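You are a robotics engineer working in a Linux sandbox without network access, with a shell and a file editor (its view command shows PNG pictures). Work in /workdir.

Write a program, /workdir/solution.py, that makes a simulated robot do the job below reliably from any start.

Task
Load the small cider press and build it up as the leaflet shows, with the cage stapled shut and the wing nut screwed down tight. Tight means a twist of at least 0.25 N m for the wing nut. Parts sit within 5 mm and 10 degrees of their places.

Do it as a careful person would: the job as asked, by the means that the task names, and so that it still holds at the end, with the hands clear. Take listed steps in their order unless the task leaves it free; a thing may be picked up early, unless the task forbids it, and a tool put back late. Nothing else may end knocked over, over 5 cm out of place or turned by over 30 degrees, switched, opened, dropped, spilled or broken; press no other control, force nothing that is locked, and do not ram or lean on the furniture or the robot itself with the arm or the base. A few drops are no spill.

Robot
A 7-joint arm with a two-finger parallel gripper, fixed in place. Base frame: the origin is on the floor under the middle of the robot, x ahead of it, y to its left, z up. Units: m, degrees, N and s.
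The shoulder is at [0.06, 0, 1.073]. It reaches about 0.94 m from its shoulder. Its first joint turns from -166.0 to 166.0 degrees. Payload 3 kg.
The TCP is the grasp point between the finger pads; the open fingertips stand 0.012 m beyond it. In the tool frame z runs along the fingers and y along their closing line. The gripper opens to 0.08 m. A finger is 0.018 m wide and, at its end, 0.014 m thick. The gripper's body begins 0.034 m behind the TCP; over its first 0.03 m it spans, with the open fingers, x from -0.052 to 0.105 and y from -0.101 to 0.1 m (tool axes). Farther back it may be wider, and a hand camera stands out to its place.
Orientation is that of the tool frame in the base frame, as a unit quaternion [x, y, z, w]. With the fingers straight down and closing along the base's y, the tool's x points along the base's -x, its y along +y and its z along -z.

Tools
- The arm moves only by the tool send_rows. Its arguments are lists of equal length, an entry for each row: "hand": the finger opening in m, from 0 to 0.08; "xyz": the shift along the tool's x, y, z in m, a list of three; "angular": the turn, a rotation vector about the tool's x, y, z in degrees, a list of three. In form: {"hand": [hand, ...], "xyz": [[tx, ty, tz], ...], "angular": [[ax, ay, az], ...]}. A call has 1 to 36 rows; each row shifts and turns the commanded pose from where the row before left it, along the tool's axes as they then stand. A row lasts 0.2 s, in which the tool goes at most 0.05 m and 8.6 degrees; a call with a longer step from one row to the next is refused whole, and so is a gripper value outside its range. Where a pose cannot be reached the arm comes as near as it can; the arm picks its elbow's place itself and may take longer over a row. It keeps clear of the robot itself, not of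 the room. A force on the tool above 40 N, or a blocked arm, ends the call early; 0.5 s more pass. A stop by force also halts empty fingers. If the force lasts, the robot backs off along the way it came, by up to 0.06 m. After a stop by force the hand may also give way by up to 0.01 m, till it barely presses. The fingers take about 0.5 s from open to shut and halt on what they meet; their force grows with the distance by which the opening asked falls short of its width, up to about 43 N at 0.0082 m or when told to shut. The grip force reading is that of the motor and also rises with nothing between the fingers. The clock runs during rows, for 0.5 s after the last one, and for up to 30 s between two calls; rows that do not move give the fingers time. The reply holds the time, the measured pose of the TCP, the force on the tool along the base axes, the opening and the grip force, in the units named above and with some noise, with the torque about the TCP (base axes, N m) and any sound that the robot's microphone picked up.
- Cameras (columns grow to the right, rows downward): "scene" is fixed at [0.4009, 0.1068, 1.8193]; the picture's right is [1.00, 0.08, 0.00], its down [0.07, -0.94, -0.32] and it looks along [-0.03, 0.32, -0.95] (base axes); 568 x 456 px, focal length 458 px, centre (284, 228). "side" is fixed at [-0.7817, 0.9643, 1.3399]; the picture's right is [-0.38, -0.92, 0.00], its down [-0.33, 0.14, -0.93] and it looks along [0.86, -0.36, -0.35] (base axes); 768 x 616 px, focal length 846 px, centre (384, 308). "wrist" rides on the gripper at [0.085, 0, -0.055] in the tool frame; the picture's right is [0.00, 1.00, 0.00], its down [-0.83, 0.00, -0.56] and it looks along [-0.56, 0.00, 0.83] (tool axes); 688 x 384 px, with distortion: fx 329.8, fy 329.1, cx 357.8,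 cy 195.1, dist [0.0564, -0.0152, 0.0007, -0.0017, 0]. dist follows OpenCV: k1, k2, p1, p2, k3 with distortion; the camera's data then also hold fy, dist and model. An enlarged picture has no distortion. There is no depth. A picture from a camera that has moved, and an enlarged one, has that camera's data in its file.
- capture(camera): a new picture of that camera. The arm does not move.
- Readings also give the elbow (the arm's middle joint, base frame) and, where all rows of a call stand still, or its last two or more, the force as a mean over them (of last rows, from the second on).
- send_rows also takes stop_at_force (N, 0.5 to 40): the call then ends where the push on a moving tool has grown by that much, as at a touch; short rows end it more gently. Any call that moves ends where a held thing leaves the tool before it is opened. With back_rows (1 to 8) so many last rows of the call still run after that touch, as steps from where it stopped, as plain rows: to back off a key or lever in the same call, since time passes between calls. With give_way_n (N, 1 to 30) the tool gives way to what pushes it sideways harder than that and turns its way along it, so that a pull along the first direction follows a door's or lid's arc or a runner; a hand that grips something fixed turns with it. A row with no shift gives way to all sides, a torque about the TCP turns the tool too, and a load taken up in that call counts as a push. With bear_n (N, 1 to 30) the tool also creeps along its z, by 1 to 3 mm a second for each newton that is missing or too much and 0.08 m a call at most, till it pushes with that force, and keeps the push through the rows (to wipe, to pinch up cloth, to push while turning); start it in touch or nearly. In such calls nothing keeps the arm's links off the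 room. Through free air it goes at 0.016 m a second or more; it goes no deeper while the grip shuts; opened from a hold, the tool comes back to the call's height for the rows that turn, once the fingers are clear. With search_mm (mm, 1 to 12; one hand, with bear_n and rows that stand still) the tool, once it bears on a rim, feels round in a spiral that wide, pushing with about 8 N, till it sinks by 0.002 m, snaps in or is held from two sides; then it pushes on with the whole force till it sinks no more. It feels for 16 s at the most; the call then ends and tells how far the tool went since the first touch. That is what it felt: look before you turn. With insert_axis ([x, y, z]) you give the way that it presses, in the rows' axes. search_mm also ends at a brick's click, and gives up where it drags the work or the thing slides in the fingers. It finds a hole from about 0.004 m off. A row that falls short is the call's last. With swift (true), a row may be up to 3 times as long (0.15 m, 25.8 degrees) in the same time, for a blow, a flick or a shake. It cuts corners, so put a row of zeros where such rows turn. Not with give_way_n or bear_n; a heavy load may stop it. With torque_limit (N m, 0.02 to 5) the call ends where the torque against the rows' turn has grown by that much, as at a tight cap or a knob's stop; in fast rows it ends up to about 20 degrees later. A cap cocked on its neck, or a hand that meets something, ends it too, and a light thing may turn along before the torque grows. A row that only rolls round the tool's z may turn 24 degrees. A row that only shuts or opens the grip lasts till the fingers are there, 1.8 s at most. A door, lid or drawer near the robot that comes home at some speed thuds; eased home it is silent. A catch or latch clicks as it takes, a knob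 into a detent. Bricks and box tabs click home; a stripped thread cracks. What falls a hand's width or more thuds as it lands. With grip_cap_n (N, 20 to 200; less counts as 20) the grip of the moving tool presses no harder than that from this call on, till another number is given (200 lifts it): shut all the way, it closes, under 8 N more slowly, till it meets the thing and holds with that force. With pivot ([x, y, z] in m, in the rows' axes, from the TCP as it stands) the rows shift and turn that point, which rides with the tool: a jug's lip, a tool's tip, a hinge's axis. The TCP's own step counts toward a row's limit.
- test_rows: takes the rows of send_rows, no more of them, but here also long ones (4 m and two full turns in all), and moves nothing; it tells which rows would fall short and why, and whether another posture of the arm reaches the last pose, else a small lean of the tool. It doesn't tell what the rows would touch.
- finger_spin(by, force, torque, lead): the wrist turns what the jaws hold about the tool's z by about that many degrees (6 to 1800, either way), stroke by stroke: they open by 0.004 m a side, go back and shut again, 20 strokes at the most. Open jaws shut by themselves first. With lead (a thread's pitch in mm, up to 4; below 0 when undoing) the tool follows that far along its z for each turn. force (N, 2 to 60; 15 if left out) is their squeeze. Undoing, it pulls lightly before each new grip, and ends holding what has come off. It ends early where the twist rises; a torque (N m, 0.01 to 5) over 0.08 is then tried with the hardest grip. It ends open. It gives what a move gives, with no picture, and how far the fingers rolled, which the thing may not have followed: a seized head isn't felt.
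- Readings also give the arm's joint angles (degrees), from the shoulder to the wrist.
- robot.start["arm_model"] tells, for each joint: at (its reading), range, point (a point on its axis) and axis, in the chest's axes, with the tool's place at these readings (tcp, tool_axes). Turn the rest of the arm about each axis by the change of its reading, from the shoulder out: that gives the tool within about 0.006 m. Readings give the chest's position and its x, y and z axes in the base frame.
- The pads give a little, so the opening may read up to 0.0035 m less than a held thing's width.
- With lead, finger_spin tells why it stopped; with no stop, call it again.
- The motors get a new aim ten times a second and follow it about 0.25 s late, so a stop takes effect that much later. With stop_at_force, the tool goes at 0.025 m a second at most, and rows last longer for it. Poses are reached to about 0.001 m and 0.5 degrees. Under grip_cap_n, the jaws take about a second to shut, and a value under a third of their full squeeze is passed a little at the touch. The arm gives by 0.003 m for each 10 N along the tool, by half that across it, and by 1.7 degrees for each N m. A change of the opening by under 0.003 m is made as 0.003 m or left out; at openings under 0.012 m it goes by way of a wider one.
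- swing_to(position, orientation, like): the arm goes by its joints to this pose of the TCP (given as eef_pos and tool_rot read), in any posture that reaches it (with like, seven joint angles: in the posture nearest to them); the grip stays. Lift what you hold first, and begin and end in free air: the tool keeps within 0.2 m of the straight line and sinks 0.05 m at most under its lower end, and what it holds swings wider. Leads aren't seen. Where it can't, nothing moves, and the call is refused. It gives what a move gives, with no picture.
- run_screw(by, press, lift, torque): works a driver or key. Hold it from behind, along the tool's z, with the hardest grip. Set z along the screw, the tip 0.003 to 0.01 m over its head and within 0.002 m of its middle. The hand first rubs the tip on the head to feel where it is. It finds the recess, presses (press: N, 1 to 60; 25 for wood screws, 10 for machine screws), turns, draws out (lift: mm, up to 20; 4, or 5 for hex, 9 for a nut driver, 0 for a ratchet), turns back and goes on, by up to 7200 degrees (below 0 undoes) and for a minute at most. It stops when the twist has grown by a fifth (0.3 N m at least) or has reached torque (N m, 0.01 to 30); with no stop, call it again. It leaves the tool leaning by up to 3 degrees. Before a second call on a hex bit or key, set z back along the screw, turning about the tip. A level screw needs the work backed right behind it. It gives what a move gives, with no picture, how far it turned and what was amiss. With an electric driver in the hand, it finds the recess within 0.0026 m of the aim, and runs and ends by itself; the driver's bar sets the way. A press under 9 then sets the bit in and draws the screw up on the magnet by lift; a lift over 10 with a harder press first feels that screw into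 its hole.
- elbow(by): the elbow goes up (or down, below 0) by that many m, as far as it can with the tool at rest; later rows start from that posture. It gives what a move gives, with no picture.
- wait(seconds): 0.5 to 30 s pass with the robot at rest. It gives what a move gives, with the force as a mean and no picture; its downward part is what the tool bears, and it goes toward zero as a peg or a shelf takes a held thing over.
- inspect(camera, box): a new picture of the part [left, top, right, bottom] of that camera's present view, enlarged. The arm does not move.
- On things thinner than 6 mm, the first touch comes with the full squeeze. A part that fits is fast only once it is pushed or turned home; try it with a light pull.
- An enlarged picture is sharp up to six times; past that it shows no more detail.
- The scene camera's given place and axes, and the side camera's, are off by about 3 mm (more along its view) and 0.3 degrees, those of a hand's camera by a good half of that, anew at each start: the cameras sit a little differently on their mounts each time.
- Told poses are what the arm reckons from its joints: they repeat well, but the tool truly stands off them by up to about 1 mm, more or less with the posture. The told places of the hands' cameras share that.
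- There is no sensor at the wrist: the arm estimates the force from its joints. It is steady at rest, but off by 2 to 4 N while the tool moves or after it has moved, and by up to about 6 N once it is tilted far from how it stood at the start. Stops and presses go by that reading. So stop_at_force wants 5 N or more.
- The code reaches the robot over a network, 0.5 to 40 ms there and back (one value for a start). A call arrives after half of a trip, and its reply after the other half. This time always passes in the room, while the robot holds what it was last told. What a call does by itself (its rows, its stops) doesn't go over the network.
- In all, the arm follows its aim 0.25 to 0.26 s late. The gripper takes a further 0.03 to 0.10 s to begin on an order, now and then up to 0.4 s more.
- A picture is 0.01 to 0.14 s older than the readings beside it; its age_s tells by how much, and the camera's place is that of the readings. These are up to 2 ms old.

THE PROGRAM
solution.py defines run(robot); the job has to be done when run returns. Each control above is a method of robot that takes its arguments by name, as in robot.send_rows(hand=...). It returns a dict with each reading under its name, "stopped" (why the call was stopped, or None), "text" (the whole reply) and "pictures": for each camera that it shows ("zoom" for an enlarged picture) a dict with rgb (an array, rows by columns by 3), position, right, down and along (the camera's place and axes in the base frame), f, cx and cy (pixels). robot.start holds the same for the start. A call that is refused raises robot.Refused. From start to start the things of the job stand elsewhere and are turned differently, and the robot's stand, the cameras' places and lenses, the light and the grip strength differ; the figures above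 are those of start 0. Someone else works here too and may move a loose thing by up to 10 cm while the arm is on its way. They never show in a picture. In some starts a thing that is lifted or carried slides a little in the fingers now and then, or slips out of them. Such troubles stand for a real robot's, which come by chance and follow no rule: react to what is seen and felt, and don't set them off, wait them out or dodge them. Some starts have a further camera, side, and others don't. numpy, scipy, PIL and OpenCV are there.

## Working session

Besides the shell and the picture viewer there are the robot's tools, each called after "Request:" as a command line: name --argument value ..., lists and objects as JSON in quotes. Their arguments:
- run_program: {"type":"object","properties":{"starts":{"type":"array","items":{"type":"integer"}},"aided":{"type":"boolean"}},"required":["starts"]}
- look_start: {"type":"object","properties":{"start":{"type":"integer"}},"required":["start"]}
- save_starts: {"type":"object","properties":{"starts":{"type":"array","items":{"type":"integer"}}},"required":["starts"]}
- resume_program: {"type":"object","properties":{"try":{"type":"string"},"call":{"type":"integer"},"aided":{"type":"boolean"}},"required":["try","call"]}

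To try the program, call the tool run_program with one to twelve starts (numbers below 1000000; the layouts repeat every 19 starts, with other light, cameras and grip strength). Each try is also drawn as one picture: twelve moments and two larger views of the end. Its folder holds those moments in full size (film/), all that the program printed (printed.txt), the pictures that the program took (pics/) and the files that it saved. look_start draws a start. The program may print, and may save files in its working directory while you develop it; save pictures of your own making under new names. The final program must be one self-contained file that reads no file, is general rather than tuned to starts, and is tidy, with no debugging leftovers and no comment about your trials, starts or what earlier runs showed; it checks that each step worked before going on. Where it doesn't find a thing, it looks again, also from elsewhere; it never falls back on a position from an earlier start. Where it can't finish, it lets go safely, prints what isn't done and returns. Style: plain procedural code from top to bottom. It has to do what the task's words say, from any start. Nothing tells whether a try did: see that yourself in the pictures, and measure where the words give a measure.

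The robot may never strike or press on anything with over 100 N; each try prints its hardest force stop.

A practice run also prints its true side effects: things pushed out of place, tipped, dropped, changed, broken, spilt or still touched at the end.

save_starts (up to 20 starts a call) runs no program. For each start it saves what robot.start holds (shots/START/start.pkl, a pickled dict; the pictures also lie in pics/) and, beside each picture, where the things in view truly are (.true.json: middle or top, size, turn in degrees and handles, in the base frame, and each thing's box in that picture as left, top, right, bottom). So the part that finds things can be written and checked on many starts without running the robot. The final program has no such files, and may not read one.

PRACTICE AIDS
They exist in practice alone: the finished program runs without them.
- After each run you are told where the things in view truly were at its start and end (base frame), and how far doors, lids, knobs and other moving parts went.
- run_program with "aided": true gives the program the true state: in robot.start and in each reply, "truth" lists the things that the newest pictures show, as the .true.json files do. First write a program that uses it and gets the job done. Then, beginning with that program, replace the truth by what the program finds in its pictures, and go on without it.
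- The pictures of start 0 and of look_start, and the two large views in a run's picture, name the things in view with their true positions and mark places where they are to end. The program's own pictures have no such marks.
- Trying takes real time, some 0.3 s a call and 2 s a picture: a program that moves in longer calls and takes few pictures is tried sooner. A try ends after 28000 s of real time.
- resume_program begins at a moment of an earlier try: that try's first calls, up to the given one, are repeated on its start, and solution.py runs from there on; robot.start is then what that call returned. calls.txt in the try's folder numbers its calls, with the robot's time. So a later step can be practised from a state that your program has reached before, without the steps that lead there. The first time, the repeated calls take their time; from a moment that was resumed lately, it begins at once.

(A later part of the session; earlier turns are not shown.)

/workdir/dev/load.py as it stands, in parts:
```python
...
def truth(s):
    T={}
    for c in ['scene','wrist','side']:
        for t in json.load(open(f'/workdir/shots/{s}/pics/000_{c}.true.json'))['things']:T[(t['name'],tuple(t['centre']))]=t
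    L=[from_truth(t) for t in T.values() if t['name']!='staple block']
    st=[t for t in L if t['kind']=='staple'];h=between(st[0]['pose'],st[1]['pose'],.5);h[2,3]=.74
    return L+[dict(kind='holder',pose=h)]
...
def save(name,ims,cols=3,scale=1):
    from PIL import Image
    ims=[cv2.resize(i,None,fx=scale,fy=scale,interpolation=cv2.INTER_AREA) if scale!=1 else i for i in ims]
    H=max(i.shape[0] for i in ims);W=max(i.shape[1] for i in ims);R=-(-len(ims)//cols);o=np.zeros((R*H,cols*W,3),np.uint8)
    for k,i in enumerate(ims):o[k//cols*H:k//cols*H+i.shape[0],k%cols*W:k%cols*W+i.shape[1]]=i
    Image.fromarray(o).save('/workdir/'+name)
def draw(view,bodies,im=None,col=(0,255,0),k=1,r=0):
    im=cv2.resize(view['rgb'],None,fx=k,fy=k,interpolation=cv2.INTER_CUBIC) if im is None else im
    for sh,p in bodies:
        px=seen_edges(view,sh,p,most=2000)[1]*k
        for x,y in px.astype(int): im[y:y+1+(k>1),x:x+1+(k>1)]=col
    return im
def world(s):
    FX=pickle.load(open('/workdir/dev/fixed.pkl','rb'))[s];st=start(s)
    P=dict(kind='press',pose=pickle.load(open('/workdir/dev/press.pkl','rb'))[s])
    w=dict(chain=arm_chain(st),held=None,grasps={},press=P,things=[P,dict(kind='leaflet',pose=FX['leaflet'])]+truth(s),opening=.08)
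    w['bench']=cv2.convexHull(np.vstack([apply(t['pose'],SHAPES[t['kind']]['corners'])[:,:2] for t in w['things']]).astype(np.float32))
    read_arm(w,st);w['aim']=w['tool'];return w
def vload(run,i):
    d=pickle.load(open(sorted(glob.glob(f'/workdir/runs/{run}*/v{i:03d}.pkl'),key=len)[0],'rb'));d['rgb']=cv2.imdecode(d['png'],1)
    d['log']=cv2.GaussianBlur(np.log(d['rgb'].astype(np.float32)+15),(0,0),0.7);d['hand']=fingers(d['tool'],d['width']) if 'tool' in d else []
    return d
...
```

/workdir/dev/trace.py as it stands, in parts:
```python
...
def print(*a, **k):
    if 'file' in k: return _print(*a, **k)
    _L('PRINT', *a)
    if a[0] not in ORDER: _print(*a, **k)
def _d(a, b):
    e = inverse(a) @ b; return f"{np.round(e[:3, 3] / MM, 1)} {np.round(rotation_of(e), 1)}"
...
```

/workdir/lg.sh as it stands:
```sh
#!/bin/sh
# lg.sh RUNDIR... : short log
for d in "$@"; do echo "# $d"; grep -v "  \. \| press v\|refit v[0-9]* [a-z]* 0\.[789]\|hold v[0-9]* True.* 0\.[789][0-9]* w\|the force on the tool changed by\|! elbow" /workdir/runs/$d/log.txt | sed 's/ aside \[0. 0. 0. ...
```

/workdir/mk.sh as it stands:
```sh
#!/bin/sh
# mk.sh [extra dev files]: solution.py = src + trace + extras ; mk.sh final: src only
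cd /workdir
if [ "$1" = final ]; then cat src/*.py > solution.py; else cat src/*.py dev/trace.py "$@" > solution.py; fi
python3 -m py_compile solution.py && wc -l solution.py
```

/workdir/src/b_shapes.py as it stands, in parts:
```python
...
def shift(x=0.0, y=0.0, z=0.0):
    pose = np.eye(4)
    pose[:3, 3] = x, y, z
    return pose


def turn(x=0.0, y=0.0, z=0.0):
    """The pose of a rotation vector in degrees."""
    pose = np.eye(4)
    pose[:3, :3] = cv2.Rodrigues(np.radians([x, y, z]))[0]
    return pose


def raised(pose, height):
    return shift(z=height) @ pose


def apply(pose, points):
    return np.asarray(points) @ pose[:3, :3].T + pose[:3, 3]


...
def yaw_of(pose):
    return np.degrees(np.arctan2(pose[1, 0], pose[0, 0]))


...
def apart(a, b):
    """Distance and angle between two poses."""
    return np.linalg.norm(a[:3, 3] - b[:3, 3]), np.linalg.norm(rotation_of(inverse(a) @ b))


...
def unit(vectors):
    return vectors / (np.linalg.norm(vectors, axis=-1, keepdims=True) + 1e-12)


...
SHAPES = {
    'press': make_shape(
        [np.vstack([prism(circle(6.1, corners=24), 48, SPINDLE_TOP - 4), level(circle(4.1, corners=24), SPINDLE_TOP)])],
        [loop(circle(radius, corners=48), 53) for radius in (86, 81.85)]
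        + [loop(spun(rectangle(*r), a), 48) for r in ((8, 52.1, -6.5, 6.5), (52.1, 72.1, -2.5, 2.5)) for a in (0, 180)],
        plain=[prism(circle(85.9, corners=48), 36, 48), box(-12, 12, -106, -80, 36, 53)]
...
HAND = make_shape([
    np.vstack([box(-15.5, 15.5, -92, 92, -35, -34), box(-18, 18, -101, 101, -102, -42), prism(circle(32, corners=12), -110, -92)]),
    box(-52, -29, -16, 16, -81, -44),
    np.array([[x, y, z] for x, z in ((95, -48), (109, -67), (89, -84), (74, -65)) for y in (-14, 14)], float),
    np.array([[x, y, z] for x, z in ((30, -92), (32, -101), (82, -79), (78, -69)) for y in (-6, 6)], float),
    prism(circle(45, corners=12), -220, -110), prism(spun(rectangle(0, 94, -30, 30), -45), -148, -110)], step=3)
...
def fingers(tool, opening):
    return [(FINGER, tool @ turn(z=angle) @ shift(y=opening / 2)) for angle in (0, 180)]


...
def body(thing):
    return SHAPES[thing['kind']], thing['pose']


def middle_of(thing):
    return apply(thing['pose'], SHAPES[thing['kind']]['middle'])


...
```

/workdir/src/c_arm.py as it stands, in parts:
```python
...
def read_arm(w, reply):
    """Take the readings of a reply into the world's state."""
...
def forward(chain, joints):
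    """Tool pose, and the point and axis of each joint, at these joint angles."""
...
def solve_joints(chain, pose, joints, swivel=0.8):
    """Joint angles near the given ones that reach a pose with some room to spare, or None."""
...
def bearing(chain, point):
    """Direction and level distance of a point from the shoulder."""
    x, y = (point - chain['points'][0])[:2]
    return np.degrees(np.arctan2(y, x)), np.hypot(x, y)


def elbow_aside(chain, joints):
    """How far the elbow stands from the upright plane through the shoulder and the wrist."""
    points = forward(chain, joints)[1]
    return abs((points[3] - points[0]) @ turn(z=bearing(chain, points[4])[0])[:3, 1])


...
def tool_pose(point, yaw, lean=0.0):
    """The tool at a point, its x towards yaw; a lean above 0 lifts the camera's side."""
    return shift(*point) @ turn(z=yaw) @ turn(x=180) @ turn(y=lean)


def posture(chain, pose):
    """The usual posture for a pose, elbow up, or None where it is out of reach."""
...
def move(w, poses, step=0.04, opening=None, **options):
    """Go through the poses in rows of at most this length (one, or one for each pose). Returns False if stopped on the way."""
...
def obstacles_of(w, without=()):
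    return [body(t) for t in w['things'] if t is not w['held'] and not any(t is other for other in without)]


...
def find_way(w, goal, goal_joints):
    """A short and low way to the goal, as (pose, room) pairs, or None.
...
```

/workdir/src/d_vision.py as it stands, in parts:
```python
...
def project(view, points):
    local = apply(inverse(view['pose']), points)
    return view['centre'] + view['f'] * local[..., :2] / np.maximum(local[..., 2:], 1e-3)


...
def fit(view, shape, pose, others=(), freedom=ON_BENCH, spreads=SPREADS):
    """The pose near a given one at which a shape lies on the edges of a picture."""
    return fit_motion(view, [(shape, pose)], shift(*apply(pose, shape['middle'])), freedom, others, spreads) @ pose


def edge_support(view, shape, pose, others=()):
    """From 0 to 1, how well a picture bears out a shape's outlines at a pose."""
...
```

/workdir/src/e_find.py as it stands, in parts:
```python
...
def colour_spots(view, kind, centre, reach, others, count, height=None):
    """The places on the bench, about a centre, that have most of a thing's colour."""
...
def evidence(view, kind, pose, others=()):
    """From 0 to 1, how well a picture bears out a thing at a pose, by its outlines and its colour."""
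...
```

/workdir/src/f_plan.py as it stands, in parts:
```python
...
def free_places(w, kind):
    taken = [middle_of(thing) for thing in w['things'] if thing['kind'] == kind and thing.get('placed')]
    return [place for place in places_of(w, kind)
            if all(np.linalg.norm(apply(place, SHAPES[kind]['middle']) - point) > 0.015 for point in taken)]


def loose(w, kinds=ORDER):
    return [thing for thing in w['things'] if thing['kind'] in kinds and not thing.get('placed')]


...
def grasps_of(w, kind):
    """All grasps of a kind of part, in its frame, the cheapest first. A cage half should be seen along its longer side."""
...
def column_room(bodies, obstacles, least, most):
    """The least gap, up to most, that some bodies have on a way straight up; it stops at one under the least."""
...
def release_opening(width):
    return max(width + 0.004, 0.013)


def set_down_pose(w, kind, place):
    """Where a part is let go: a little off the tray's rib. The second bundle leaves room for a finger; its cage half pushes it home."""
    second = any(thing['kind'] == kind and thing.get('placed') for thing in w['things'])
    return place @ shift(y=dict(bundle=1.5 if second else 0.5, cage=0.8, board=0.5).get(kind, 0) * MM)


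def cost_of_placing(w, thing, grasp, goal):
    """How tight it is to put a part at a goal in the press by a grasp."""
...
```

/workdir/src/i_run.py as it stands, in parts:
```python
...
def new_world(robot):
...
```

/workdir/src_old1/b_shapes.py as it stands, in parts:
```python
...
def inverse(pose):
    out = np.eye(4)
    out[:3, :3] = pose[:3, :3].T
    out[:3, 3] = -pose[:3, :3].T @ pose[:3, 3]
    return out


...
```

```bash
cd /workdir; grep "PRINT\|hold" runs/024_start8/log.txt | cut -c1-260
```

```text
[142 176s] hold v3 True [ 0.5  1.1 -0.5] [-2.1 -0.3  1.3] 0.87 w 0.0099
[144 183s] hold v4 True [ 0. -0.  0.] [-0.  -0.1 -0.1] 0.85 w 0.0099
[148 188s] PRINT cage (0, 1, 0) at [-0.6  0.5  4.6] [-0.3  0.1 -0.1] True [('pulp', [-0.3, -31.9, 31.0], np.float64(-179.7), 0), ('cage', [-0.6, 33.1, 50.0], np.float64(0.3), 1), ('pulp', [0.4, 29.1, 31.0], np.float64(0.3), 0), ('cage', [-0.3, -35.9, 46.0], np
[151 191s] hold v5 True [-0.  0. -0.] [ 0.6 -0.5  0.4] 0.86 w 0.0099
[154 197s] PRINT cage (0, 5, 0) at [0.2 3.8 0.6] [-0.1  0.2 -0. ] True [('pulp', [-0.6, -32.3, 31.0], np.float64(-179.7), 0), ('cage', [-0.9, 36.7, 46.0], np.float64(0.3), 1), ('pulp', [0.1, 28.7, 31.0], np.float64(0.3), 0), ('cage', [-0.6, -36.3, 46.0], np.fl
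[157 201s] hold v6 True [0.1 0.  0.1] [ 0.1  0.3 -0.1] 0.87 w 0.0099
[161 210s] PRINT cage (0, 4, 0) at [-0.3  2.9  0.8] [-0.1  0.1 -0.4] True [('pulp', [-0.7, -32.6, 31.0], np.float64(-179.7), 0), ('cage', [-1.0, 36.4, 46.0], np.float64(0.3), 0), ('pulp', [0.0, 28.4, 31.0], np.float64(0.3), 0), ('cage', [-0.6, -36.6, 46.0], np
[164 214s] hold v7 True [0. 0. 0.] [ 0.3 -0.4  0.1] 0.85 w 0.0099
[168 222s] PRINT cage (0, 3, 0) at [-0.3  2.5  0.7] [-0.2  0.1 -0. ] True [('pulp', [-0.6, -32.9, 31.0], np.float64(-179.7), 0), ('cage', [-1.0, 35.1, 46.0], np.float64(0.3), 0), ('pulp', [0.1, 28.1, 31.0], np.float64(0.3), 0), ('cage', [-0.6, -36.9, 46.0], np
[171 226s] hold v8 True [ 0.  -0.   0.1] [ 0.  -0.3 -0.1] 0.85 w 0.0099
[174 233s] PRINT cage (0, 2, 0) at [-0.6  2.2  0.3] [0.2 0.2 0. ] True [('pulp', [-0.6, -32.9, 31.0], np.float64(-179.7), 0), ('cage', [-0.9, 35.1, 46.0], np.float64(0.3), 0), ('pulp', [0.1, 28.1, 31.0], np.float64(0.3), 0), ('cage', [-0.6, -36.9, 46.0], np.fl
[177 237s] hold v9 True [ 0. -0.  0.] [ 0.1 -0.4  0. ] 0.85 w 0.0099
[180 243s] PRINT cage (0, 1, 0) at [0.2 0.7 0.8] [-0.2 -0.1  0.1] True [('pulp', [-0.6, -33.0, 31.0], np.float64(-179.7), 0), ('cage', [-0.9, 34.0, 46.0], np.float64(0.3), 0), ('pulp', [0.2, 28.0, 31.0], np.float64(0.3), 0), ('cage', [-0.5, -37.0, 46.0], np.fl
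[183 247s] hold v10 True [-0. -0. -0.] [-0.1 -0.2 -0.1] 0.86 w 0.0099
[186 253s] PRINT cage (0, 0, 0) at [0.1 0.  0.4] [ 0.1 -0.1  0. ] True [('pulp', [-0.6, -32.8, 31.0], np.float64(-179.7), 0), ('cage', [-1.0, 33.2, 46.0], np.float64(0.3), 0), ('pulp', [0.1, 28.2, 31.0], np.float64(0.3), 0), ('cage', [-0.6, -36.8, 46.0], np.fl
[189 258s] hold v11 True [0. 0. 0.] [ 0.  -0.1 -0. ] 0.86 w 0.0099
[192 265s] PRINT cage (0, -1, 0) at [-0.5 -1.1  4.8] [-0.  0.  0.] True [('pulp', [-0.9, -33.0, 31.0], np.float64(-179.7), 0), ('cage', [-1.2, 32.0, 51.0], np.float64(0.3), 1), ('pulp', [-0.2, 28.0, 31.0], np.float64(0.3), 0), ('cage', [-0.8, -37.0, 46.0], np.
[195 269s] hold v12 True [0.1 0.  0.1] [ 0.4 -0.3  0.2] 0.86 w 0.0099
[200 276s] PRINT cage (0, -2, 0) at [-0.4 -2.2  5.1] [-0.2  0.2 -0.3] True [('pulp', [-0.8, -32.8, 31.0], np.float64(-179.7), 0), ('cage', [-1.1, 31.2, 51.0], np.float64(0.3), 0), ('pulp', [-0.1, 28.2, 31.0], np.float64(0.3), 0), ('cage', [-0.8, -36.8, 46.0], 
[203 279s] hold v13 True [0.1 0.  0.1] [ 0.2 -0.3 -0.1] 0.85 w 0.0099
[207 286s] PRINT cage (2, 1.5, 0) at [1.  1.  0.4] [-0.2  0.  -0.3] True [('pulp', [-0.8, -32.9, 31.0], np.float64(-179.7), 0), ('cage', [-0.1, 35.1, 46.0], np.float64(-0.7), 0), ('pulp', [-0.1, 28.1, 31.0], np.float64(0.3), 0), ('cage', [-0.8, -36.9, 46.0], n
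[210 289s] hold v14 True [ 0.1 -0.   0.1] [-0.2  0.3 -0.2] 0.85 w 0.0099
[213 295s] PRINT cage (-2, 1.5, 0) at [-1.9  1.7 -0.1] [ 0.2  0.1 -0. ] False [('pulp', [-0.8, -33.1, 31.0], np.float64(-179.7), 0), ('cage', [-2.1, 34.9, 46.0], np.float64(0.3), 0), ('pulp', [-0.1, 27.9, 31.0], np.float64(0.3), 0), ('cage', [-0.8, -37.1, 46.0
[215 299s] hold v15 True [ 0. -0.  0.] [ 0.2 -0.6  0. ] 0.86 w 0.0099
[219 306s] PRINT cage (4, 1.5, 0) at [3.7 1.7 4.1] [-0.1 -0.1  0.1] True [('pulp', [-0.8, -33.0, 31.0], np.float64(-179.7), 0), ('cage', [1.8, 35.0, 50.0], np.float64(0.3), 1), ('pulp', [-0.1, 28.0, 31.0], np.float64(0.3), 0), ('cage', [-0.8, -37.0, 46.0], np.
[222 310s] hold v16 True [0.2 0.  0.2] [-0.1  0.5 -0.4] 0.86 w 0.0099
[227 319s] PRINT cage (-4, 1.5, 0) at [-2.9  1.   0.3] [-0.3 -0.1  0.3] False [('pulp', [-0.8, -33.0, 31.0], np.float64(-179.7), 0), ('cage', [-4.1, 34.0, 47.0], np.float64(0.3), 1), ('pulp', [-1.0, 28.0, 31.0], np.float64(-0.7), 0), ('cage', [-0.7, -37.0, 46.
```

```bash
cd /workdir; cat > dev/x_elbow.py <<'E'


def _test(robot):
    w = new_world(robot); w['things'] = []
    def sw(q):
        P = forward(w['chain'], q)[1]; ax = unit(P[4] - P[0]); side = unit(np.cross([0, 0, 1], ax)); up = np.cross(ax, side)
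        return round(np.degrees(np.arctan2((P[3] - P[0]) @ side, (P[3] - P[0]) @ up)), 1)
    for az, r, yaw, lean in ((20, .80, 60, 38), (70, .86, 250, 38), (0, .6, 200, 0), (60, .75, 150, 45), (10, .84, 170, 30), (75, .7, 0, 50), (20, .74, 100, 0)):
        for dy in range(0, 360, 20):
            goal = tool_pose(apply(shift(.06) @ turn(z=az), [r, 0, 1.0]), yaw + dy, lean)
            if posture(w['chain'], goal) is not None and posture(w['chain'], goal)[5] < 60: break
        q = posture(w['chain'], goal)
        way = q is not None and find_way(w, goal, q)
        if not way: continue
        move(w, [p for p, _ in way], 0.045)
        print('plan', q.round(), sw(q)); print('   got', w['joints'].round(), sw(w['joints']), round(elbow_aside(w['chain'], w['joints']), 3))
        for _ in range(2):
            out = w['robot'].elbow(by=0.15); read_arm(w, out)
            print('   elb', w['joints'].round(), sw(w['joints']), _d(goal, w['tool']), out['time_s'], out['text'].split('\n')[-1][:100])
        move(w, [raised(goal, -0.07)], 0.005)
        print('   low', w['joints'].round(), sw(w['joints']))
_run = _test
E
./mk.sh dev/x_elbow.py
cat > dev/t16.py <<'E'
exec(open('/workdir/dev/load.py').read())
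np.set_printoptions(precision=3,suppress=True,linewidth=200)
for run in ('023_start7','023_start9'):
    f=sorted(glob.glob(f'/workdir/runs/{run}/w*.pkl'))[-1];w=pickle.load(open(f,'rb'));w['grasps']={}
    print(f,'press',w['press']['pose'][:3,3],bearing(w['chain'],w['press']['pose'][:3,3]))
    for t in w['things']: print('  ',t['kind'],middle_of(t),round(yaw_of(t['pose'])),t.get('placed'),'r',round(bearing(w['chain'],middle_of(t))[1],3), 'from press',round(np.linalg.norm((middle_of(t)-w['press']['pose'][:3,3])[:2]),3))
E
python3 dev/t16.py; W=150 ./lg.sh 023_start7 023_start9 | grep -v "nut gap" | tail -32
```

```text
1800 solution.py
/workdir/runs/023_start7/w219.pkl press [0.46 0.46 0.74] (np.float64(48.975486318472285), np.float64(0.6096902912910486))
   press [0.457 0.456 0.841] -45 None r 0.605 from press 0.005
   leaflet [0.719 0.676 0.875] -49 None r 0.944 from press 0.337
   plate [0.767 0.179 0.751] 11 None r 0.729 from press 0.416
   bundle [0.484 0.484 0.815] -45 True r 0.643 from press 0.033
   bundle [0.439 0.438 0.815] 135 True r 0.579 from press 0.031
   holder [0.288 0.651 0.753] 170 None r 0.69 from press 0.257
   board [0.439 0.437 0.864] 135 True r 0.578 from press 0.031
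   board [0.484 0.483 0.864] -45 True r 0.642 from press 0.033
   cage [0.436 0.436 0.83 ] 135 True r 0.576 from press 0.034
   cage [0.485 0.484 0.83 ] -45 True r 0.644 from press 0.034
   block [0.449 0.475 0.888] 136 True r 0.614 from press 0.019
   block [0.475 0.446 0.888] 136 True r 0.609 from press 0.02
   nut [0.989 0.604 0.755] 123 None r 1.108 from press 0.548
   staple [0.515 0.407 0.871] -45 True r 0.61 from press 0.076
   staple [0.407 0.515 0.87 ] 134 True r 0.621 from press 0.077
/workdir/runs/023_start9/w017.pkl press [0.7  0.05 0.74] (np.float64(4.460382157654879), np.float64(0.6418999067312461))
   press [0.695 0.05  0.84 ] -90 None r 0.637 from press 0.005
   leaflet [1.049 0.056 0.875] -92 None r 0.991 from press 0.349
   plate [ 0.786 -0.353  0.75 ] -4 None r 0.807 from press 0.412
   bundle [ 0.625 -0.128  0.771] -125 None r 0.58 from press 0.193
   bundle [0.542 0.254 0.771] 71 None r 0.544 from press 0.258
   holder [0.646 0.442 0.753] 77 None r 0.734 from press 0.396
   board [0.869 0.214 0.758] -136 None r 0.837 from press 0.236
   board [ 0.61  -0.284  0.758] -39 None r 0.619 from press 0.345
   cage [0.843 0.032 0.786] -122 None r 0.784 from press 0.144
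   cage [0.84  0.386 0.786] -31 None r 0.87 from press 0.363
   block [0.582 0.106 0.75 ] 113 None r 0.532 from press 0.131
   block [0.667 0.211 0.75 ] 98 None r 0.643 from press 0.164
   nut [ 0.81  -0.147  0.755] 127 None r 0.764 from press 0.226
   staple [0.672 0.436 0.767] 76 False r 0.752 from press 0.387
   staple [0.618 0.449 0.767] 75 False r 0.716 from press 0.407
97 cage True [0.2 0.7 0. ] 0.3
97 == pick staple [0.293, 0.68, 0.768] at [ 0.  0. 16.] lean 0 cost 0.2
115 staple down 1.5
119 staple True [-0.   1.1  0. ] -0.6
119 == pick staple [0.283, 0.623, 0.767] at [ 0.  0. 16.] lean 0 cost 0.3
134 staple down 1.6
138 staple True [ 0.8 -1.   0. ] -1.0
138 == pick board [0.576, 0.306, 0.758] at [19. 25. 32.] lean 17 cost 1.7
153 board down -0.2
157 board True [0.1 1.4 0. ] 0.0
157 == pick board [0.188, 0.747, 0.758] at [19. 25. 32.] lean 17 cost 2.4
175 board down -0.4
179 board True [-0.9  0.6  0. ] -0.6
179 == pick block [0.081, 0.638, 0.75] at [ 0. 38. 20.] lean 0 cost 0.9
195 block down -0.2
199 block True [-0.2 -2.4  0. ] 0.5
199 == pick block [0.378, 0.307, 0.75] at [  0. -38.  20.] lean 17 cost 1.4
202 refit v50 block 0.64 [ 0.7  1.2 -0. ] [-0.   0.   3.4]
215 block down -0.2
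219 block True [-1.3 -0.2  0. ] 0.6
219 == pick plate [0.767, 0.179, 0.751] at [ 0.  0. 22.] lean 0 cost 0.0
235 plate down 0.4
239 plate True [0.5 0.1 0. ] -1.5
239 Not done: no nut can be reached. Still to be fitted: nut.
241 end 406.7
# 023_start9
17 survey ['pr', 'le', 'pl', 'bu', 'bu', 'ho', 'bo', 'bo', 'ca', 'ca', 'bl', 'bl', 'nu', 'st', 'st'] mount [ 1.6  0.4 -0.6] [-0.1 -0.1 -0.1]
17 == pick bundle [0.542, 0.254, 0.771] at [19. 30. 56.] lean 17 cost 1.7
33 bundle down 0.6
37 bundle True [-0.8 -0.6 -0. ] -0.1
37 Not done: no bundle can be reached. Still to be fitted: bundle, cage, staple, board, block, plate, nut.
39 end 66.5
```

Request:
run_program --starts '[0]'

```text
start 0: the program ran to its end; ended at 70 s after 25 calls; force stops 0; side effects: none; picture: runs/025_start0/film.png
truly, at the start (base frame, m): pulp bundle middle [0.225, 0.496, 0.771], turned 134.0 degrees; cage half middle [0.272, 0.8, 0.786], turned 117.0 degrees; cage staple middle [0.041, 0.727, 0.767], turned -15.0 degrees; half-moon board middle [0.25, 0.625, 0.758], turned -130.0 degrees; press block middle [0.144, 0.688, 0.75], turned 43.0 degrees; pulp bundle middle [0.568, 0.146, 0.771], turned -121.0 degrees; cage half middle [0.497, 0.56, 0.786], turned 47.0 degrees; cage staple middle [0.056, 0.781, 0.767], turned -15.0 degrees; half-moon board middle [0.5, 0.422, 0.758], turned -133.0 degrees; press block middle [0.463, 0.234, 0.75], turned 111.0 degrees; pressure plate middle [0.649, 0.433, 0.75], turned 67.0 degrees; wing nut middle [0.601, 0.273, 0.755], turned -73.0 degrees
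truly, at the end (base frame, m): pulp bundle middle [0.225, 0.496, 0.771], turned 134.0 degrees; cage half middle [0.272, 0.8, 0.786], turned 117.0 degrees; cage staple middle [0.041, 0.727, 0.767], turned -15.0 degrees; half-moon board middle [0.25, 0.625, 0.758], turned -130.0 degrees; press block middle [0.144, 0.688, 0.75], turned 43.0 degrees; pulp bundle middle [0.568, 0.146, 0.771], turned -121.0 degrees; cage half middle [0.497, 0.56, 0.786], turned 47.0 degrees; cage staple middle [0.056, 0.781, 0.767], turned -15.0 degrees; half-moon board middle [0.5, 0.422, 0.758], turned -133.0 degrees; press block middle [0.463, 0.234, 0.75], turned 111.0 degrees; pressure plate middle [0.649, 0.433, 0.75], turned 67.0 degrees; wing nut middle [0.601, 0.273, 0.755], turned -73.0 degrees; staple block middle [0.049, 0.754, 0.753], turned -15.0 degrees; leaflet middle [0.597, 0.786, 0.873], turned -53.0 degrees
  81.  56.  43. 102.] 10.8 [ 0.4 -0.6  1. ] [ 0.2  0.1 -0.1] 6.6 chest axes: [[1.0, 0.0, 0.0], [0.0, 1.0, 0.0], [0.0, 0.0, 1.0]]
   low [ 28.  45. -14.  81.  60.  38.  97.] 9.5
plan [  74.   53.   -1.   59.  -35.   45. -117.] 1.1
   got [  64.   54.   18.   57.  -52.   51. -112.] -14.2 0.023
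   elb [  64.   54.   18.   57.  -52.   50. -111.] -14.1 [-0.5  0.2 -1.4] [-0.1  0.  -0.2] 23.8 chest axes: [[1.0, 0.0, 0.0], [0.0, 1.0, 0.0], [0.0, 0.0, 1.0]]
   elb [  64.   54.   18.   57.  -52.   50. -111.] -14.1 [-0.5  0.3 -1.4] [-0.2  0.1 -0.1] 24.6 chest axes: [[1.0, 0.0, 0.0], [0.0, 1.0, 0.0], [0.0, 0.0, 1.0]]
   low [  65.   58.   15.   58.  -55.   45. -107.] -12.8
plan [ -0.  13.  -0. 113.  -0.  55. -20.] -0.0
   got [ 15.  13. -16. 113.   5.  54. -23.] 3.7 0.015
   elb [ 15.  13. -16. 113.   5.  54. -23.] 3.6 [ 0.7 -0.4  0.4] [-0.1 -0.2 -0.1] 34.4 chest axes: [[1.0, 0.0, 0.0], [0.0, 1.0, 0.0], [0.0, 0.0, 1.0]]
   elb [ 15.  13. -16. 113.   5.  54. -23.] 3.6 [ 0.7 -0.4  0.4] [-0.1 -0.2 -0.1] 35.3 chest axes: [[1.0, 0.0, 0.0], [0.0, 1.0, 0.0], [0.0, 0.0, 1.0]]
   low [ 16.  20. -17. 116.   8.  46. -26.] 5.7
plan [ 67.  31.  -2.  94. -58.  42. -85.] 1.1
   got [ 58.  31.   9.  94. -64.  45. -82.] -4.4 0.015
   elb [ 58.  31.   9.  94. -64.  45. -82.] -4.4 [ 0.2  1.3 -1.4] [0.3 0.1 0.2] 45.4 chest axes: [[1.0, 0.0, 0.0], [0.0, 1.0, 0.0], [0.0, 0.0, 1.0]]
   elb [ 58.  31.   9.  94. -64.  45. -82.] -4.4 [ 0.3  1.3 -1.3] [0.3 0.1 0.2] 46.2 chest axes: [[1.0, 0.0, 0.0], [0.0, 1.0, 0.0], [0.0, 0.0, 1.0]]
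   low [ 59.  37.   7.  94. -69.  42. -75.] -3.9
plan [  14.   50.   -1.   61.  -26.   49. -123.] 0.8
   got [  11.   50.    4.   61.  -30.   50. -122.] -2.9 0.005
   elb [  11.   50.    4.   61.  -30.   50. -122.] -2.8 [0.5 1.  0.2] [ 0.2 -0.1 -0.1] 54.5 chest axes: [[1.0, 0.0, 0.0], [0.0, 1.0, 0.0], [0.0, 0.0, 1.0]]
   elb [  11.   50.    4.   61.  -30.   50. -122.] -2.8 [0.5 1.  0.2] [ 0.2 -0.1 -0.1] 55.3 chest axes: [[1.0, 0.0, 0.0], [0.0, 1.0, 0.0], [0.0, 0.0, 1.0]]
   low [  11.   54.    2.   63.  -32.   44. -118.] -2.0
plan [ 84.  24.  -2. 105. -67.  46. -71.] 0.9
   got [ 70.  24.  14. 105. -73.  51. -69.] -5.7 0.022
   elb [ 70.  24.  14. 105. -73.  51. -69.] -5.7 [ 1.4  0.9 -2.5] [0.3 0.1 0. ] 65.4 chest axes: [[1.0, 0.0, 0.0], [0.0, 1.0, 0.0], [0.0, 0.0, 1.0]]
   elb [ 70.  24.  14. 105. -73.  51. -69.] -5.7 [ 1.4  1.  -2.6] [0.3 0.1 0. ] 66.2 chest axes: [[1.0, 0.0, 0.0], [0.0, 1.0, 0.0], [0.0, 0.0, 1.0]]
   low [ 71.  31.  12. 104. -78.  49. -62.] -6.3
```

```bash
cd /workdir; cat > dev/t16.py <<'E'
exec(open('/workdir/dev/load.py').read())
np.set_printoptions(precision=3,suppress=True,linewidth=200)
v=vload('023_start7',1);w=pickle.load(open('/workdir/runs/023_start7/w017.pkl','rb'))
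T=[t for t in truth(7) if t['kind']=='nut'][0];N=[t for t in w['things'] if t['kind']=='nut'][0]
O=[body(t) for t in w['things'] if t is not N]
im=draw(v,[body(t) for t in w['things']]);crops=[]
for t in (T,N):
    p=fit(v,SHAPES['nut'],t['pose'],O);print(middle_of(t),evidence(v,'nut',p,O),edge_support(v,SHAPES['nut'],p,O))
    x,y=project(v,middle_of(t)).astype(int);crops.append(cv2.resize(v['rgb'][max(0,y-70):y+70,max(0,x-70):x+70],None,fx=3,fy=3,interpolation=cv2.INTER_CUBIC))
print(colour_spots(v,'nut',w['press']['pose'][:3,3],.62,O,6))
save('a.png',[cv2.resize(im,None,fx=.7,fy=.7,interpolation=cv2.INTER_AREA),np.vstack([c[:420,:420] for c in crops])],2)
# start 9
w=pickle.load(open('/workdir/runs/023_start9/w017.pkl','rb'));w['grasps']={}
vv=vload('023_start9',len(glob.glob('/workdir/runs/023_start9/v*.pkl')))
w['things']=vv['things'];w['press']=w['things'][0]
B=[t for t in w['things'] if t['kind']=='bundle'];
for b in B:
    if b.get('placed'): b['pose']=b['pose']@shift(-.0008,-.0011)
    print(b.get('placed'),(inverse(w['press']['pose'])@b['pose'])[:3,3],yaw_of(inverse(w['press']['pose'])@b['pose']))
b=loose(w,['bundle'])[0];pl=free_places(w,'bundle')[0]
for g in grasps_of(w,'bundle')[:30]:
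    tool=set_down_pose(w,'bundle',pl)@g['pose'];O=obstacles_of(w,[b])
    print((g['pose'][:3,3]*1000).round(),round(yaw_of(g['pose'])),g['lean'],round(cost_of_placing(w,b,g,pl),2),'hand',round(1000*column_room([(HAND,tool)],O,-1,.009),1),'fing',round(1000*column_room(fingers(tool,release_opening(g['width'])),O,-1,.003),1),posture(w['chain'],tool) is not None)
E
python3 dev/t16.py && echo done
```

```text
[0.689 0.498 0.755] 0.38759562 0.5664713926843512
[0.989 0.604 0.755] 0.34436712 0.48070731414069046
[array([0.568, 1.027, 0.761]), array([0.52 , 1.079, 0.761]), array([0.984, 0.611, 0.761]), array([0.548, 1.043, 0.761]), array([0.588, 1.011, 0.761]), array([0.692, 0.499, 0.761])]Traceback (most recent call last):
  File "/workdir/dev/t16.py", line 11, in <module>
    save('a.png',[cv2.resize(im,None,fx=.7,fy=.7,interpolation=cv2.INTER_AREA),np.vstack([c[:420,:420] for c in crops])],2)
                                                                               ~~~~~~~~~^^^^^^^^^^^^^^^^^^^^^^^^^^^^^^^
    return _nx.concatenate(arrs, 0, dtype=dtype, casting=casting)
           ~~~~~~~~~~~~~~~^^^^^^^^^^^^^^^^^^^^^^^^^^^^^^^^^^^^^^^
ValueError: all the input array dimensions except for the concatenation axis must match exactly, but along dimension 1, the array at index 0 has size 420 and the array at index 1 has size 243
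```

```bash
cd /workdir && sed -i 's/,np.vstack(\[c\[:420,:420\] for c in crops\])\],2)/,crops[0]],2)/' dev/t16.py && python3 dev/t16.py && echo done
```

```text
[0.689 0.498 0.755] 0.38759562 0.5664713926843512
[0.989 0.604 0.755] 0.34436712 0.48070731414069046
[array([0.568, 1.027, 0.761]), array([0.52 , 1.079, 0.761]), array([0.984, 0.611, 0.761]), array([0.548, 1.043, 0.761]), array([0.588, 1.011, 0.761]), array([0.692, 0.499, 0.761])]
None [ 0.16  -0.101  0.   ] -34.72566502082426
True [0.001 0.001 0.044] 180.0
[ 0. 31. 52.] 0 0 inf hand -27.9 fing -5.6 True
[ 0. 31. 52.] 180 0 inf hand -27.9 fing -5.6 True
[ 0. 31. 52.] 0 9 inf hand -21.1 fing -5.6 True
[ 0. 31. 52.] 180 9 inf hand -21.1 fing -5.6 True
[ 0. 31. 52.] 0 17 inf hand -11.0 fing -5.5 True
[ 0. 31. 52.] 180 17 inf hand -11.0 fing -5.5 True
[ 0. 31. 52.] 0 -9 inf hand -21.1 fing -5.6 True
[ 0. 31. 52.] 180 -9 inf hand -21.1 fing -5.6 True
[-19.  30.  56.] 0 0 inf hand -14.5 fing 0.4 True
[-19.  30.  56.] 180 0 inf hand -14.5 fing 0.4 True
[19. 30. 56.] 0 0 inf hand -14.5 fing 0.4 True
[19. 30. 56.] 180 0 inf hand -14.5 fing 0.4 True
[ 0. 31. 52.] 0 24 inf hand -6.0 fing -5.4 True
[ 0. 31. 52.] 180 24 inf hand -6.0 fing -5.4 True
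[ 0. 31. 52.] 0 -17 inf hand -11.0 fing -5.5 True
[ 0. 31. 52.] 180 -17 inf hand -11.0 fing -5.5 True
[-19.  30.  56.] 0 9 inf hand -2.3 fing 0.4 True
[-19.  30.  56.] 180 9 inf hand -27.3 fing -1.7 True
[19. 30. 56.] 0 9 inf hand -27.3 fing -1.7 True
[19. 30. 56.] 180 9 inf hand -2.3 fing 0.4 True
[ 0. 31. 52.] 0 31 inf hand -1.8 fing -5.8 True
[ 0. 31. 52.] 180 31 inf hand -1.8 fing -5.5 True
[ 0. 31. 52.] 0 -24 inf hand -6.0 fing -5.4 True
[ 0. 31. 52.] 180 -24 inf hand -6.0 fing -5.4 False
[ 0. 31. 52.] 0 38 inf hand 2.4 fing -6.0 True
[ 0. 31. 52.] 180 38 inf hand 2.4 fing -6.0 True
[-19.  30.  56.] 0 17 inf hand 8.0 fing 0.4 True
[-19.  30.  56.] 180 17 inf hand -27.5 fing -3.6 True
[19. 30. 56.] 0 17 inf hand -27.5 fing -3.9 True
[19. 30. 56.] 180 17 inf hand 8.0 fing 0.4 True
done
```

View /workdir/a.png

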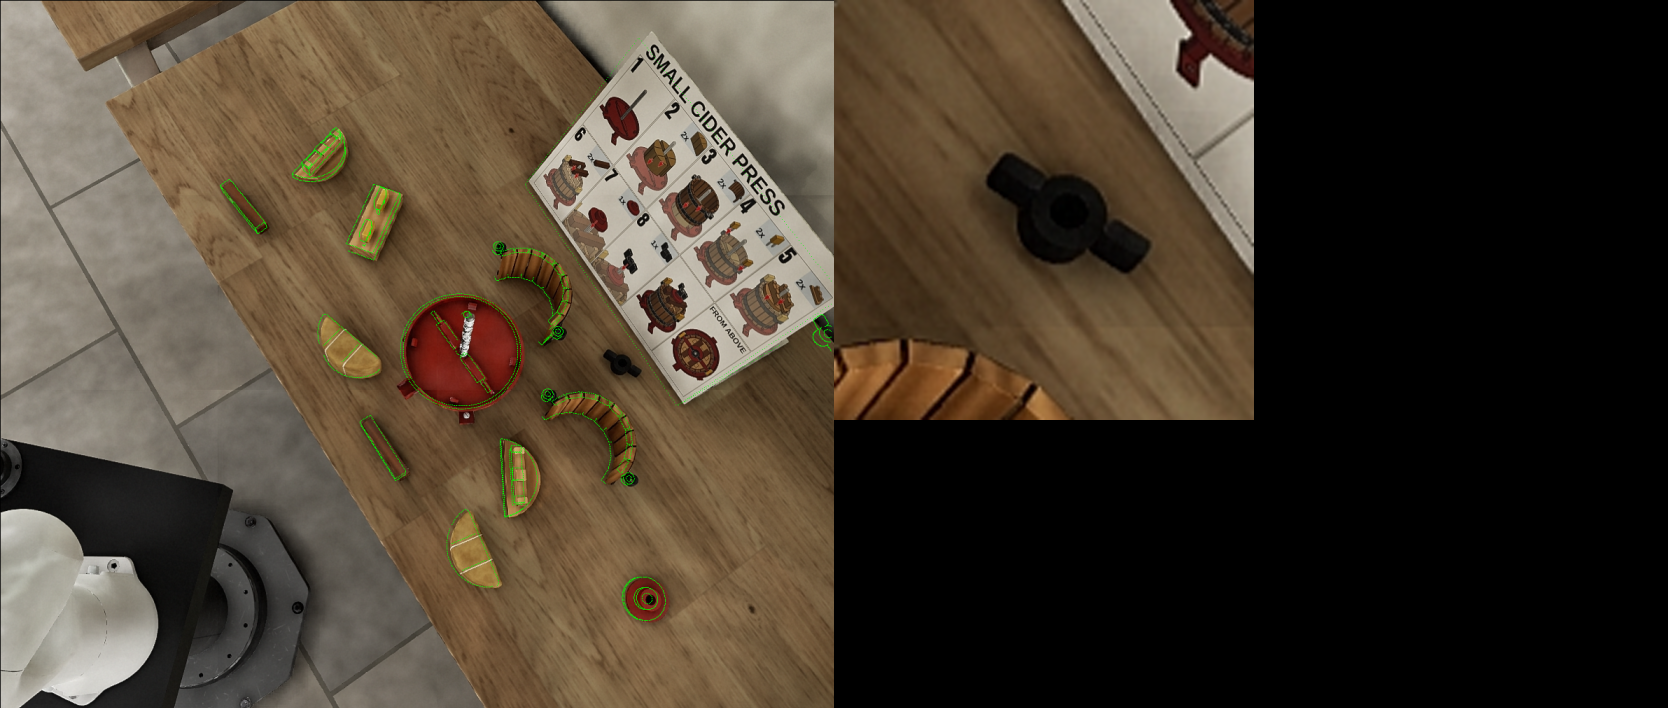

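```bash
cd /workdir && python3 - <<'E'
s=open('dev/x_elbow.py').read()
a=s.index("        for _ in range(2):\n            out"); b=s.index("        move(w, [raised(goal, -0.07)]")
s=s[:a]+'''        t0 = _S['t']
        out = w['robot'].swing_to(position=goal[:3, 3].tolist(), orientation=Rotation.from_matrix(goal[:3, :3]).as_quat().tolist(), like=q.tolist()); read_arm(w, out)
        print('   swg', w['joints'].round(), sw(w['joints']), _d(goal, w['tool']), round(out['time_s'] - t0, 1))
'''+s[b:].replace("sw(w['joints']))","sw(w['joints']), _d(w['aim'], w['tool']))")
s=s.replace("_run = _test","_run = _test\n_print = lambda *a, **k: None if 'file' not in k else __import__('builtins').print(*a, **k)")
open('dev/x_elbow.py','w').write(s)
E
./mk.sh dev/x_elbow.py; cat dev/t3.py; cat dev/ed.py
```

```text
1801 solution.py
exec(open('/workdir/dev/load.py').read())
import time,multiprocessing as mp
cv2.setNumThreads(1)
S=[int(a) for a in sys.argv[1:]] or range(19)
def one(s):
    t0=time.time();d=views(s);T=truth(s);v=d['V']['scene'];ch=arm_chain(start(s))
    aim=on_level(v,v['centre'],BENCH)[0]
    P=find_press(v,ch,aim,0.5);m,Lf=find_leaflet(v,P)
    others=[(SHAPES['press'],P),(SHAPES['leaflet'],Lf)]
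    line=f"{s} L {m:.2f} |"
    F=find_parts(v,['plate','bundle','bundle','holder','board','board','cage','cage','block','block','nut'],P[:3,3],.62,others)
    for f in F:
        kind,p=f['kind'],f['pose']
        e=min((np.linalg.norm(middle_of(t)-apply(p,SHAPES[kind]['middle'])),abs((yaw_of(inverse(t['pose'])@p)+SYMMETRY.get(kind,360)/2)%SYMMETRY.get(kind,360)-SYMMETRY.get(kind,360)/2)) for t in T if t['kind']==kind)
        line+=f" {kind[:2]}{f['mark']:.2f}"+('' if e[0]<.014 and e[1]<6 else f"!!{e[0]:.3f},{e[1]:.0f}")
    print(line,len(F),f'{time.time()-t0:.0f}s',flush=True);return dict(press=P,leaflet=Lf,found=F)
with mp.Pool(2) as p:out=dict(zip(S,p.map(one,S,1)))
if len(S)==19:pickle.dump(out,open('/workdir/dev/fixed.pkl','wb'))
def sub(f,a,b,n=1):
    f='/workdir/src/'+f if '/' not in f else f
    s=open(f).read();assert s.count(a)>=1,('MISSING',f,a);assert n==0 or s.count(a)==n,('COUNT',s.count(a),a);open(f,'w').write(s.replace(a,b))
```

Request:
run_program --starts '[0]'

```text
start 0: the program ran to its end; ended at 67 s after 19 calls; force stops 0; side effects: none; picture: runs/026_start0/film.png
truly, at the start (base frame, m): pulp bundle middle [0.225, 0.496, 0.771], turned 134.0 degrees; cage half middle [0.272, 0.8, 0.786], turned 117.0 degrees; cage staple middle [0.041, 0.727, 0.767], turned -15.0 degrees; half-moon board middle [0.25, 0.625, 0.758], turned -130.0 degrees; press block middle [0.144, 0.688, 0.75], turned 43.0 degrees; pulp bundle middle [0.568, 0.146, 0.771], turned -121.0 degrees; cage half middle [0.497, 0.56, 0.786], turned 47.0 degrees; cage staple middle [0.056, 0.781, 0.767], turned -15.0 degrees; half-moon board middle [0.5, 0.422, 0.758], turned -133.0 degrees; press block middle [0.463, 0.234, 0.75], turned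 111.0 degrees; pressure plate middle [0.649, 0.433, 0.75], turned 67.0 degrees; wing nut middle [0.601, 0.273, 0.755], turned -73.0 degrees
truly, at the end (base frame, m): pulp bundle middle [0.225, 0.496, 0.771], turned 134.0 degrees; cage half middle [0.272, 0.8, 0.786], turned 117.0 degrees; cage staple middle [0.041, 0.727, 0.767], turned -15.0 degrees; half-moon board middle [0.25, 0.625, 0.758], turned -130.0 degrees; press block middle [0.144, 0.688, 0.75], turned 43.0 degrees; pulp bundle middle [0.568, 0.146, 0.771], turned -121.0 degrees; cage half middle [0.497, 0.56, 0.786], turned 47.0 degrees; cage staple middle [0.056, 0.781, 0.767], turned -15.0 degrees; half-moon board middle [0.5, 0.422, 0.758], turned -133.0 degrees; press block middle [0.463, 0.234, 0.75], turned 111.0 degrees; pressure plate middle [0.649, 0.433, 0.75], turned 67.0 degrees; wing nut middle [0.601, 0.273, 0.755], turned -73.0 degrees; staple block middle [0.049, 0.754, 0.753], turned -15.0 degrees; leaflet middle [0.597, 0.786, 0.873], turned -53.0 degrees
```

```bash
cd /workdir && grep "PRINT\|!" runs/026_start0/log.txt | cut -c1-200
```

```text
[1 3s] PRINT plan [ 16.  38.   1.  82.  42.  38. 108.] -0.8
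[1 3s] PRINT    got [ 35.  41. -25.  80.  62.  46. 101.] 16.4 0.045
[2 4s] PRINT    swg [ 16.  38.   1.  82.  42.  37. 108.] -0.9 [-0.1  0.1  0. ] [-0.2 -0.1 -0.1] 2.3
[3 5s] PRINT    low [ 15.  44.   4.  83.  45.  32. 103.] -2.6 [-0.3 -0.3 -0.3] [-0.1 -0.1 -0.2]
[5 14s] PRINT plan [  74.   53.   -1.   59.  -35.   45. -117.] 1.1
[5 14s] PRINT    got [  57.   57.   31.   56.  -64.   55. -109.] -25.6 0.039
[6 15s] PRINT    swg [  73.   53.    0.   58.  -36.   46. -116.] -0.0 [-0.   0.7 -0. ] [-0.1 -0.2  0.1] 2.5
[7 17s] PRINT    low [  74.   58.   -1.   59.  -38.   41. -112.] 1.1 [-0.5  0.5  0. ] [-0.1 -0.2  0.1]
[8 20s] PRINT plan [ -0.  13.  -0. 113.  -0.  55. -20.] -0.0
[8 20s] PRINT    got [ 35.  16. -37. 112.  12.  55. -28.] 10.0 0.042
[9 21s] PRINT    swg [ -0.  13.   0. 112.   0.  55. -20.] -0.1 [-0.   0.1  0.2] [-0.2  0.1 -0. ] 1.9
[10 23s] PRINT    low [ -0.  19.   0. 115.   0.  46. -20.] -0.1 [-0.5 -0.1 -0.2] [-0.2  0.1 -0. ]
[11 25s] PRINT plan [ 67.  31.  -2.  94. -58.  42. -85.] 1.1
[11 25s] PRINT    got [ 44.  34.  26.  93. -72.  51. -80.] -14.2 0.048
[12 26s] PRINT    swg [ 65.  31.  -0.  94. -58.  42. -85.] 0.2 [ 0.3 -0.6  0.3] [ 0.1 -0.2 -0.1] 1.5
[13 28s] PRINT    low [ 66.  37.  -2.  94. -63.  39. -78.] 1.2 [ 1.2  0.1 -0.2] [ 0.1 -0.2 -0. ]
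[14 30s] PRINT plan [  14.   50.   -1.   61.  -26.   49. -123.] 0.8
[14 30s] PRINT    got [  14.   50.   -1.   62.  -25.   49. -124.] 0.8 0.002
[15 31s] PRINT    swg [  14.   49.   -1.   62.  -26.   49. -123.] 1.0 [-0.2  0.5 -0.5] [0.1 0.1 0. ] 0.7
[16 32s] PRINT    low [  14.   54.   -2.   63.  -27.   43. -120.] 1.8 [-0.  -0.4 -0.3] [0.2 0.  0.2]
[17 34s] PRINT plan [ 84.  24.  -2. 105. -67.  46. -71.] 0.9
[17 34s] PRINT    got [ 76.  24.   7. 104. -70.  49. -70.] -2.7 0.011
[18 35s] PRINT    swg [ 82.  24.   0. 105. -68.  47. -71.] -0.1 [-0.7  0.4 -0.2] [ 0.2 -0.1  0.1] 0.9
[19 37s] PRINT    low [ 82.  30.  -1. 104. -73.  44. -63.] 0.3 [ 0.3 -0.1  0.1] [ 0.  -0.   0.1]
```

```bash
cd /workdir && cat > dev/t17.py <<'E'
exec(open('/workdir/dev/load.py').read())
np.set_printoptions(precision=0,suppress=True,linewidth=200)
w=world(0);w['things']=[];ch=w['chain']
got=[[35,41,-25,80,62,46,101],[57,57,31,56,-64,55,-109],[35,16,-37,112,12,55,-28],[44,34,26,93,-72,51,-80],[14,50,-1,62,-25,49,-124],[76,24,7,104,-70,49,-70]]
low=[[15,44,4,83,45,32,103],[74,58,-1,59,-38,41,-112],[0,19,0,115,0,46,-20],[66,37,-2,94,-63,39,-78],[14,54,-2,63,-27,43,-120],[82,30,-1,104,-73,44,-63]]
k=0
for az, r, yaw, lean in ((20, .80, 60, 38), (70, .86, 250, 38), (0, .6, 200, 0), (60, .75, 150, 45), (10, .84, 170, 30), (75, .7, 0, 50), (20, .74, 100, 0)):
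    for dy in range(0, 360, 20):
        goal = tool_pose(apply(shift(.06) @ turn(z=az), [r, 0, 1.0]), yaw + dy, lean)
        if posture(ch, goal) is not None and posture(ch, goal)[5] < 60: break
    q = posture(ch, goal)
    way = q is not None and find_way(w, goal, q)
    if not way: continue
    print('got ',np.array(got[k],float))
    for sv in (.8,1,1.2):
        j=w['joints']
        for p,_ in way: j=solve_joints(ch,p,j,sv) if j is not None else None
        print('  ',sv,j)
    g=solve_joints(ch,goal,np.array(got[k],float))
    for n in (1,2,3):
        a=g;b=solve_joints(ch,goal,g+(q-g)/n);print('   dev',n,np.round(apart(goal,forward(ch,(a+b)/2)[0])*np.array([1e4,10]))/10*1,round(apart(goal,forward(ch,(a+b)/2)[0])[0]*1000,1),abs(a-b).max().round())
    w['joints']=np.array(low[k],float);w['aim']=w['tool']=raised(goal,-.07);k+=1
E
python3 dev/t17.py
```

```text
got  [ 35.  41. -25.  80.  62.  46. 101.]
   0.8 [ 33.  40. -22.  81.  59.  45. 101.]
   1 [ 37.  42. -27.  80.  63.  47. 100.]
   1.2 [ 39.  43. -31.  80.  66.  48. 100.]
   dev 1 [12.  1.] 11.7 26.0
   dev 2 [3. 0.] 3.1 13.0
   dev 3 [1. 0.] 1.4 9.0
got  [  57.   57.   31.   56.  -64.   55. -109.]
   0.8 [  59.   56.   27.   57.  -61.   53. -110.]
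   1 [  57.   57.   33.   56.  -66.   55. -109.]
   1.2 [  55.   58.   37.   56.  -70.   57. -108.]
   dev 1 [18.  2.] 17.8 32.0
   dev 2 [5. 0.] 4.6 16.0
   dev 3 [2. 0.] 2.1 11.0
got  [ 35.  16. -37. 112.  12.  55. -28.]
   0.8 [ 29.  15. -31. 112.   9.  55. -26.]
   1 [ 36.  16. -39. 112.  12.  55. -28.]
   1.2 [ 42.  18. -45. 112.  15.  56. -30.]
   dev 1 [9. 1.] 8.6 37.0
   dev 2 [2. 0.] 2.5 19.0
   dev 3 [1. 0.] 1.2 12.0
got  [ 44.  34.  26.  93. -72.  51. -80.]
   0.8 [ 49.  32.  20.  93. -69.  49. -81.]
   1 [ 46.  33.  25.  93. -71.  51. -80.]
   1.2 [ 43.  34.  28.  93. -73.  52. -80.]
   dev 1 [11.  1.] 11.0 28.0
   dev 2 [3. 0.] 2.9 14.0
   dev 3 [1. 0.] 1.3 9.0
got  [  14.   50.   -1.   62.  -25.   49. -124.]
   0.8 [  14.   50.   -2.   62.  -25.   49. -124.]
   1 [  14.   50.   -2.   62.  -25.   49. -124.]
   1.2 [  14.   50.   -2.   62.  -25.   49. -124.]
   dev 1 [0. 0.] 0.1 0.0
   dev 2 [0. 0.] 0.1 0.0
   dev 3 [0. 0.] 0.1 0.0
got  [ 76.  24.   7. 104. -70.  49. -70.]
   0.8 [ 79.  24.   4. 104. -69.  48. -71.]
   1 [ 78.  24.   5. 104. -69.  48. -70.]
   1.2 [ 77.  24.   6. 104. -70.  49. -70.]
   dev 1 [1. 0.] 0.9 9.0
   dev 2 [0. 0.] 0.2 5.0
   dev 3 [0. 0.] 0.1 3.0
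```

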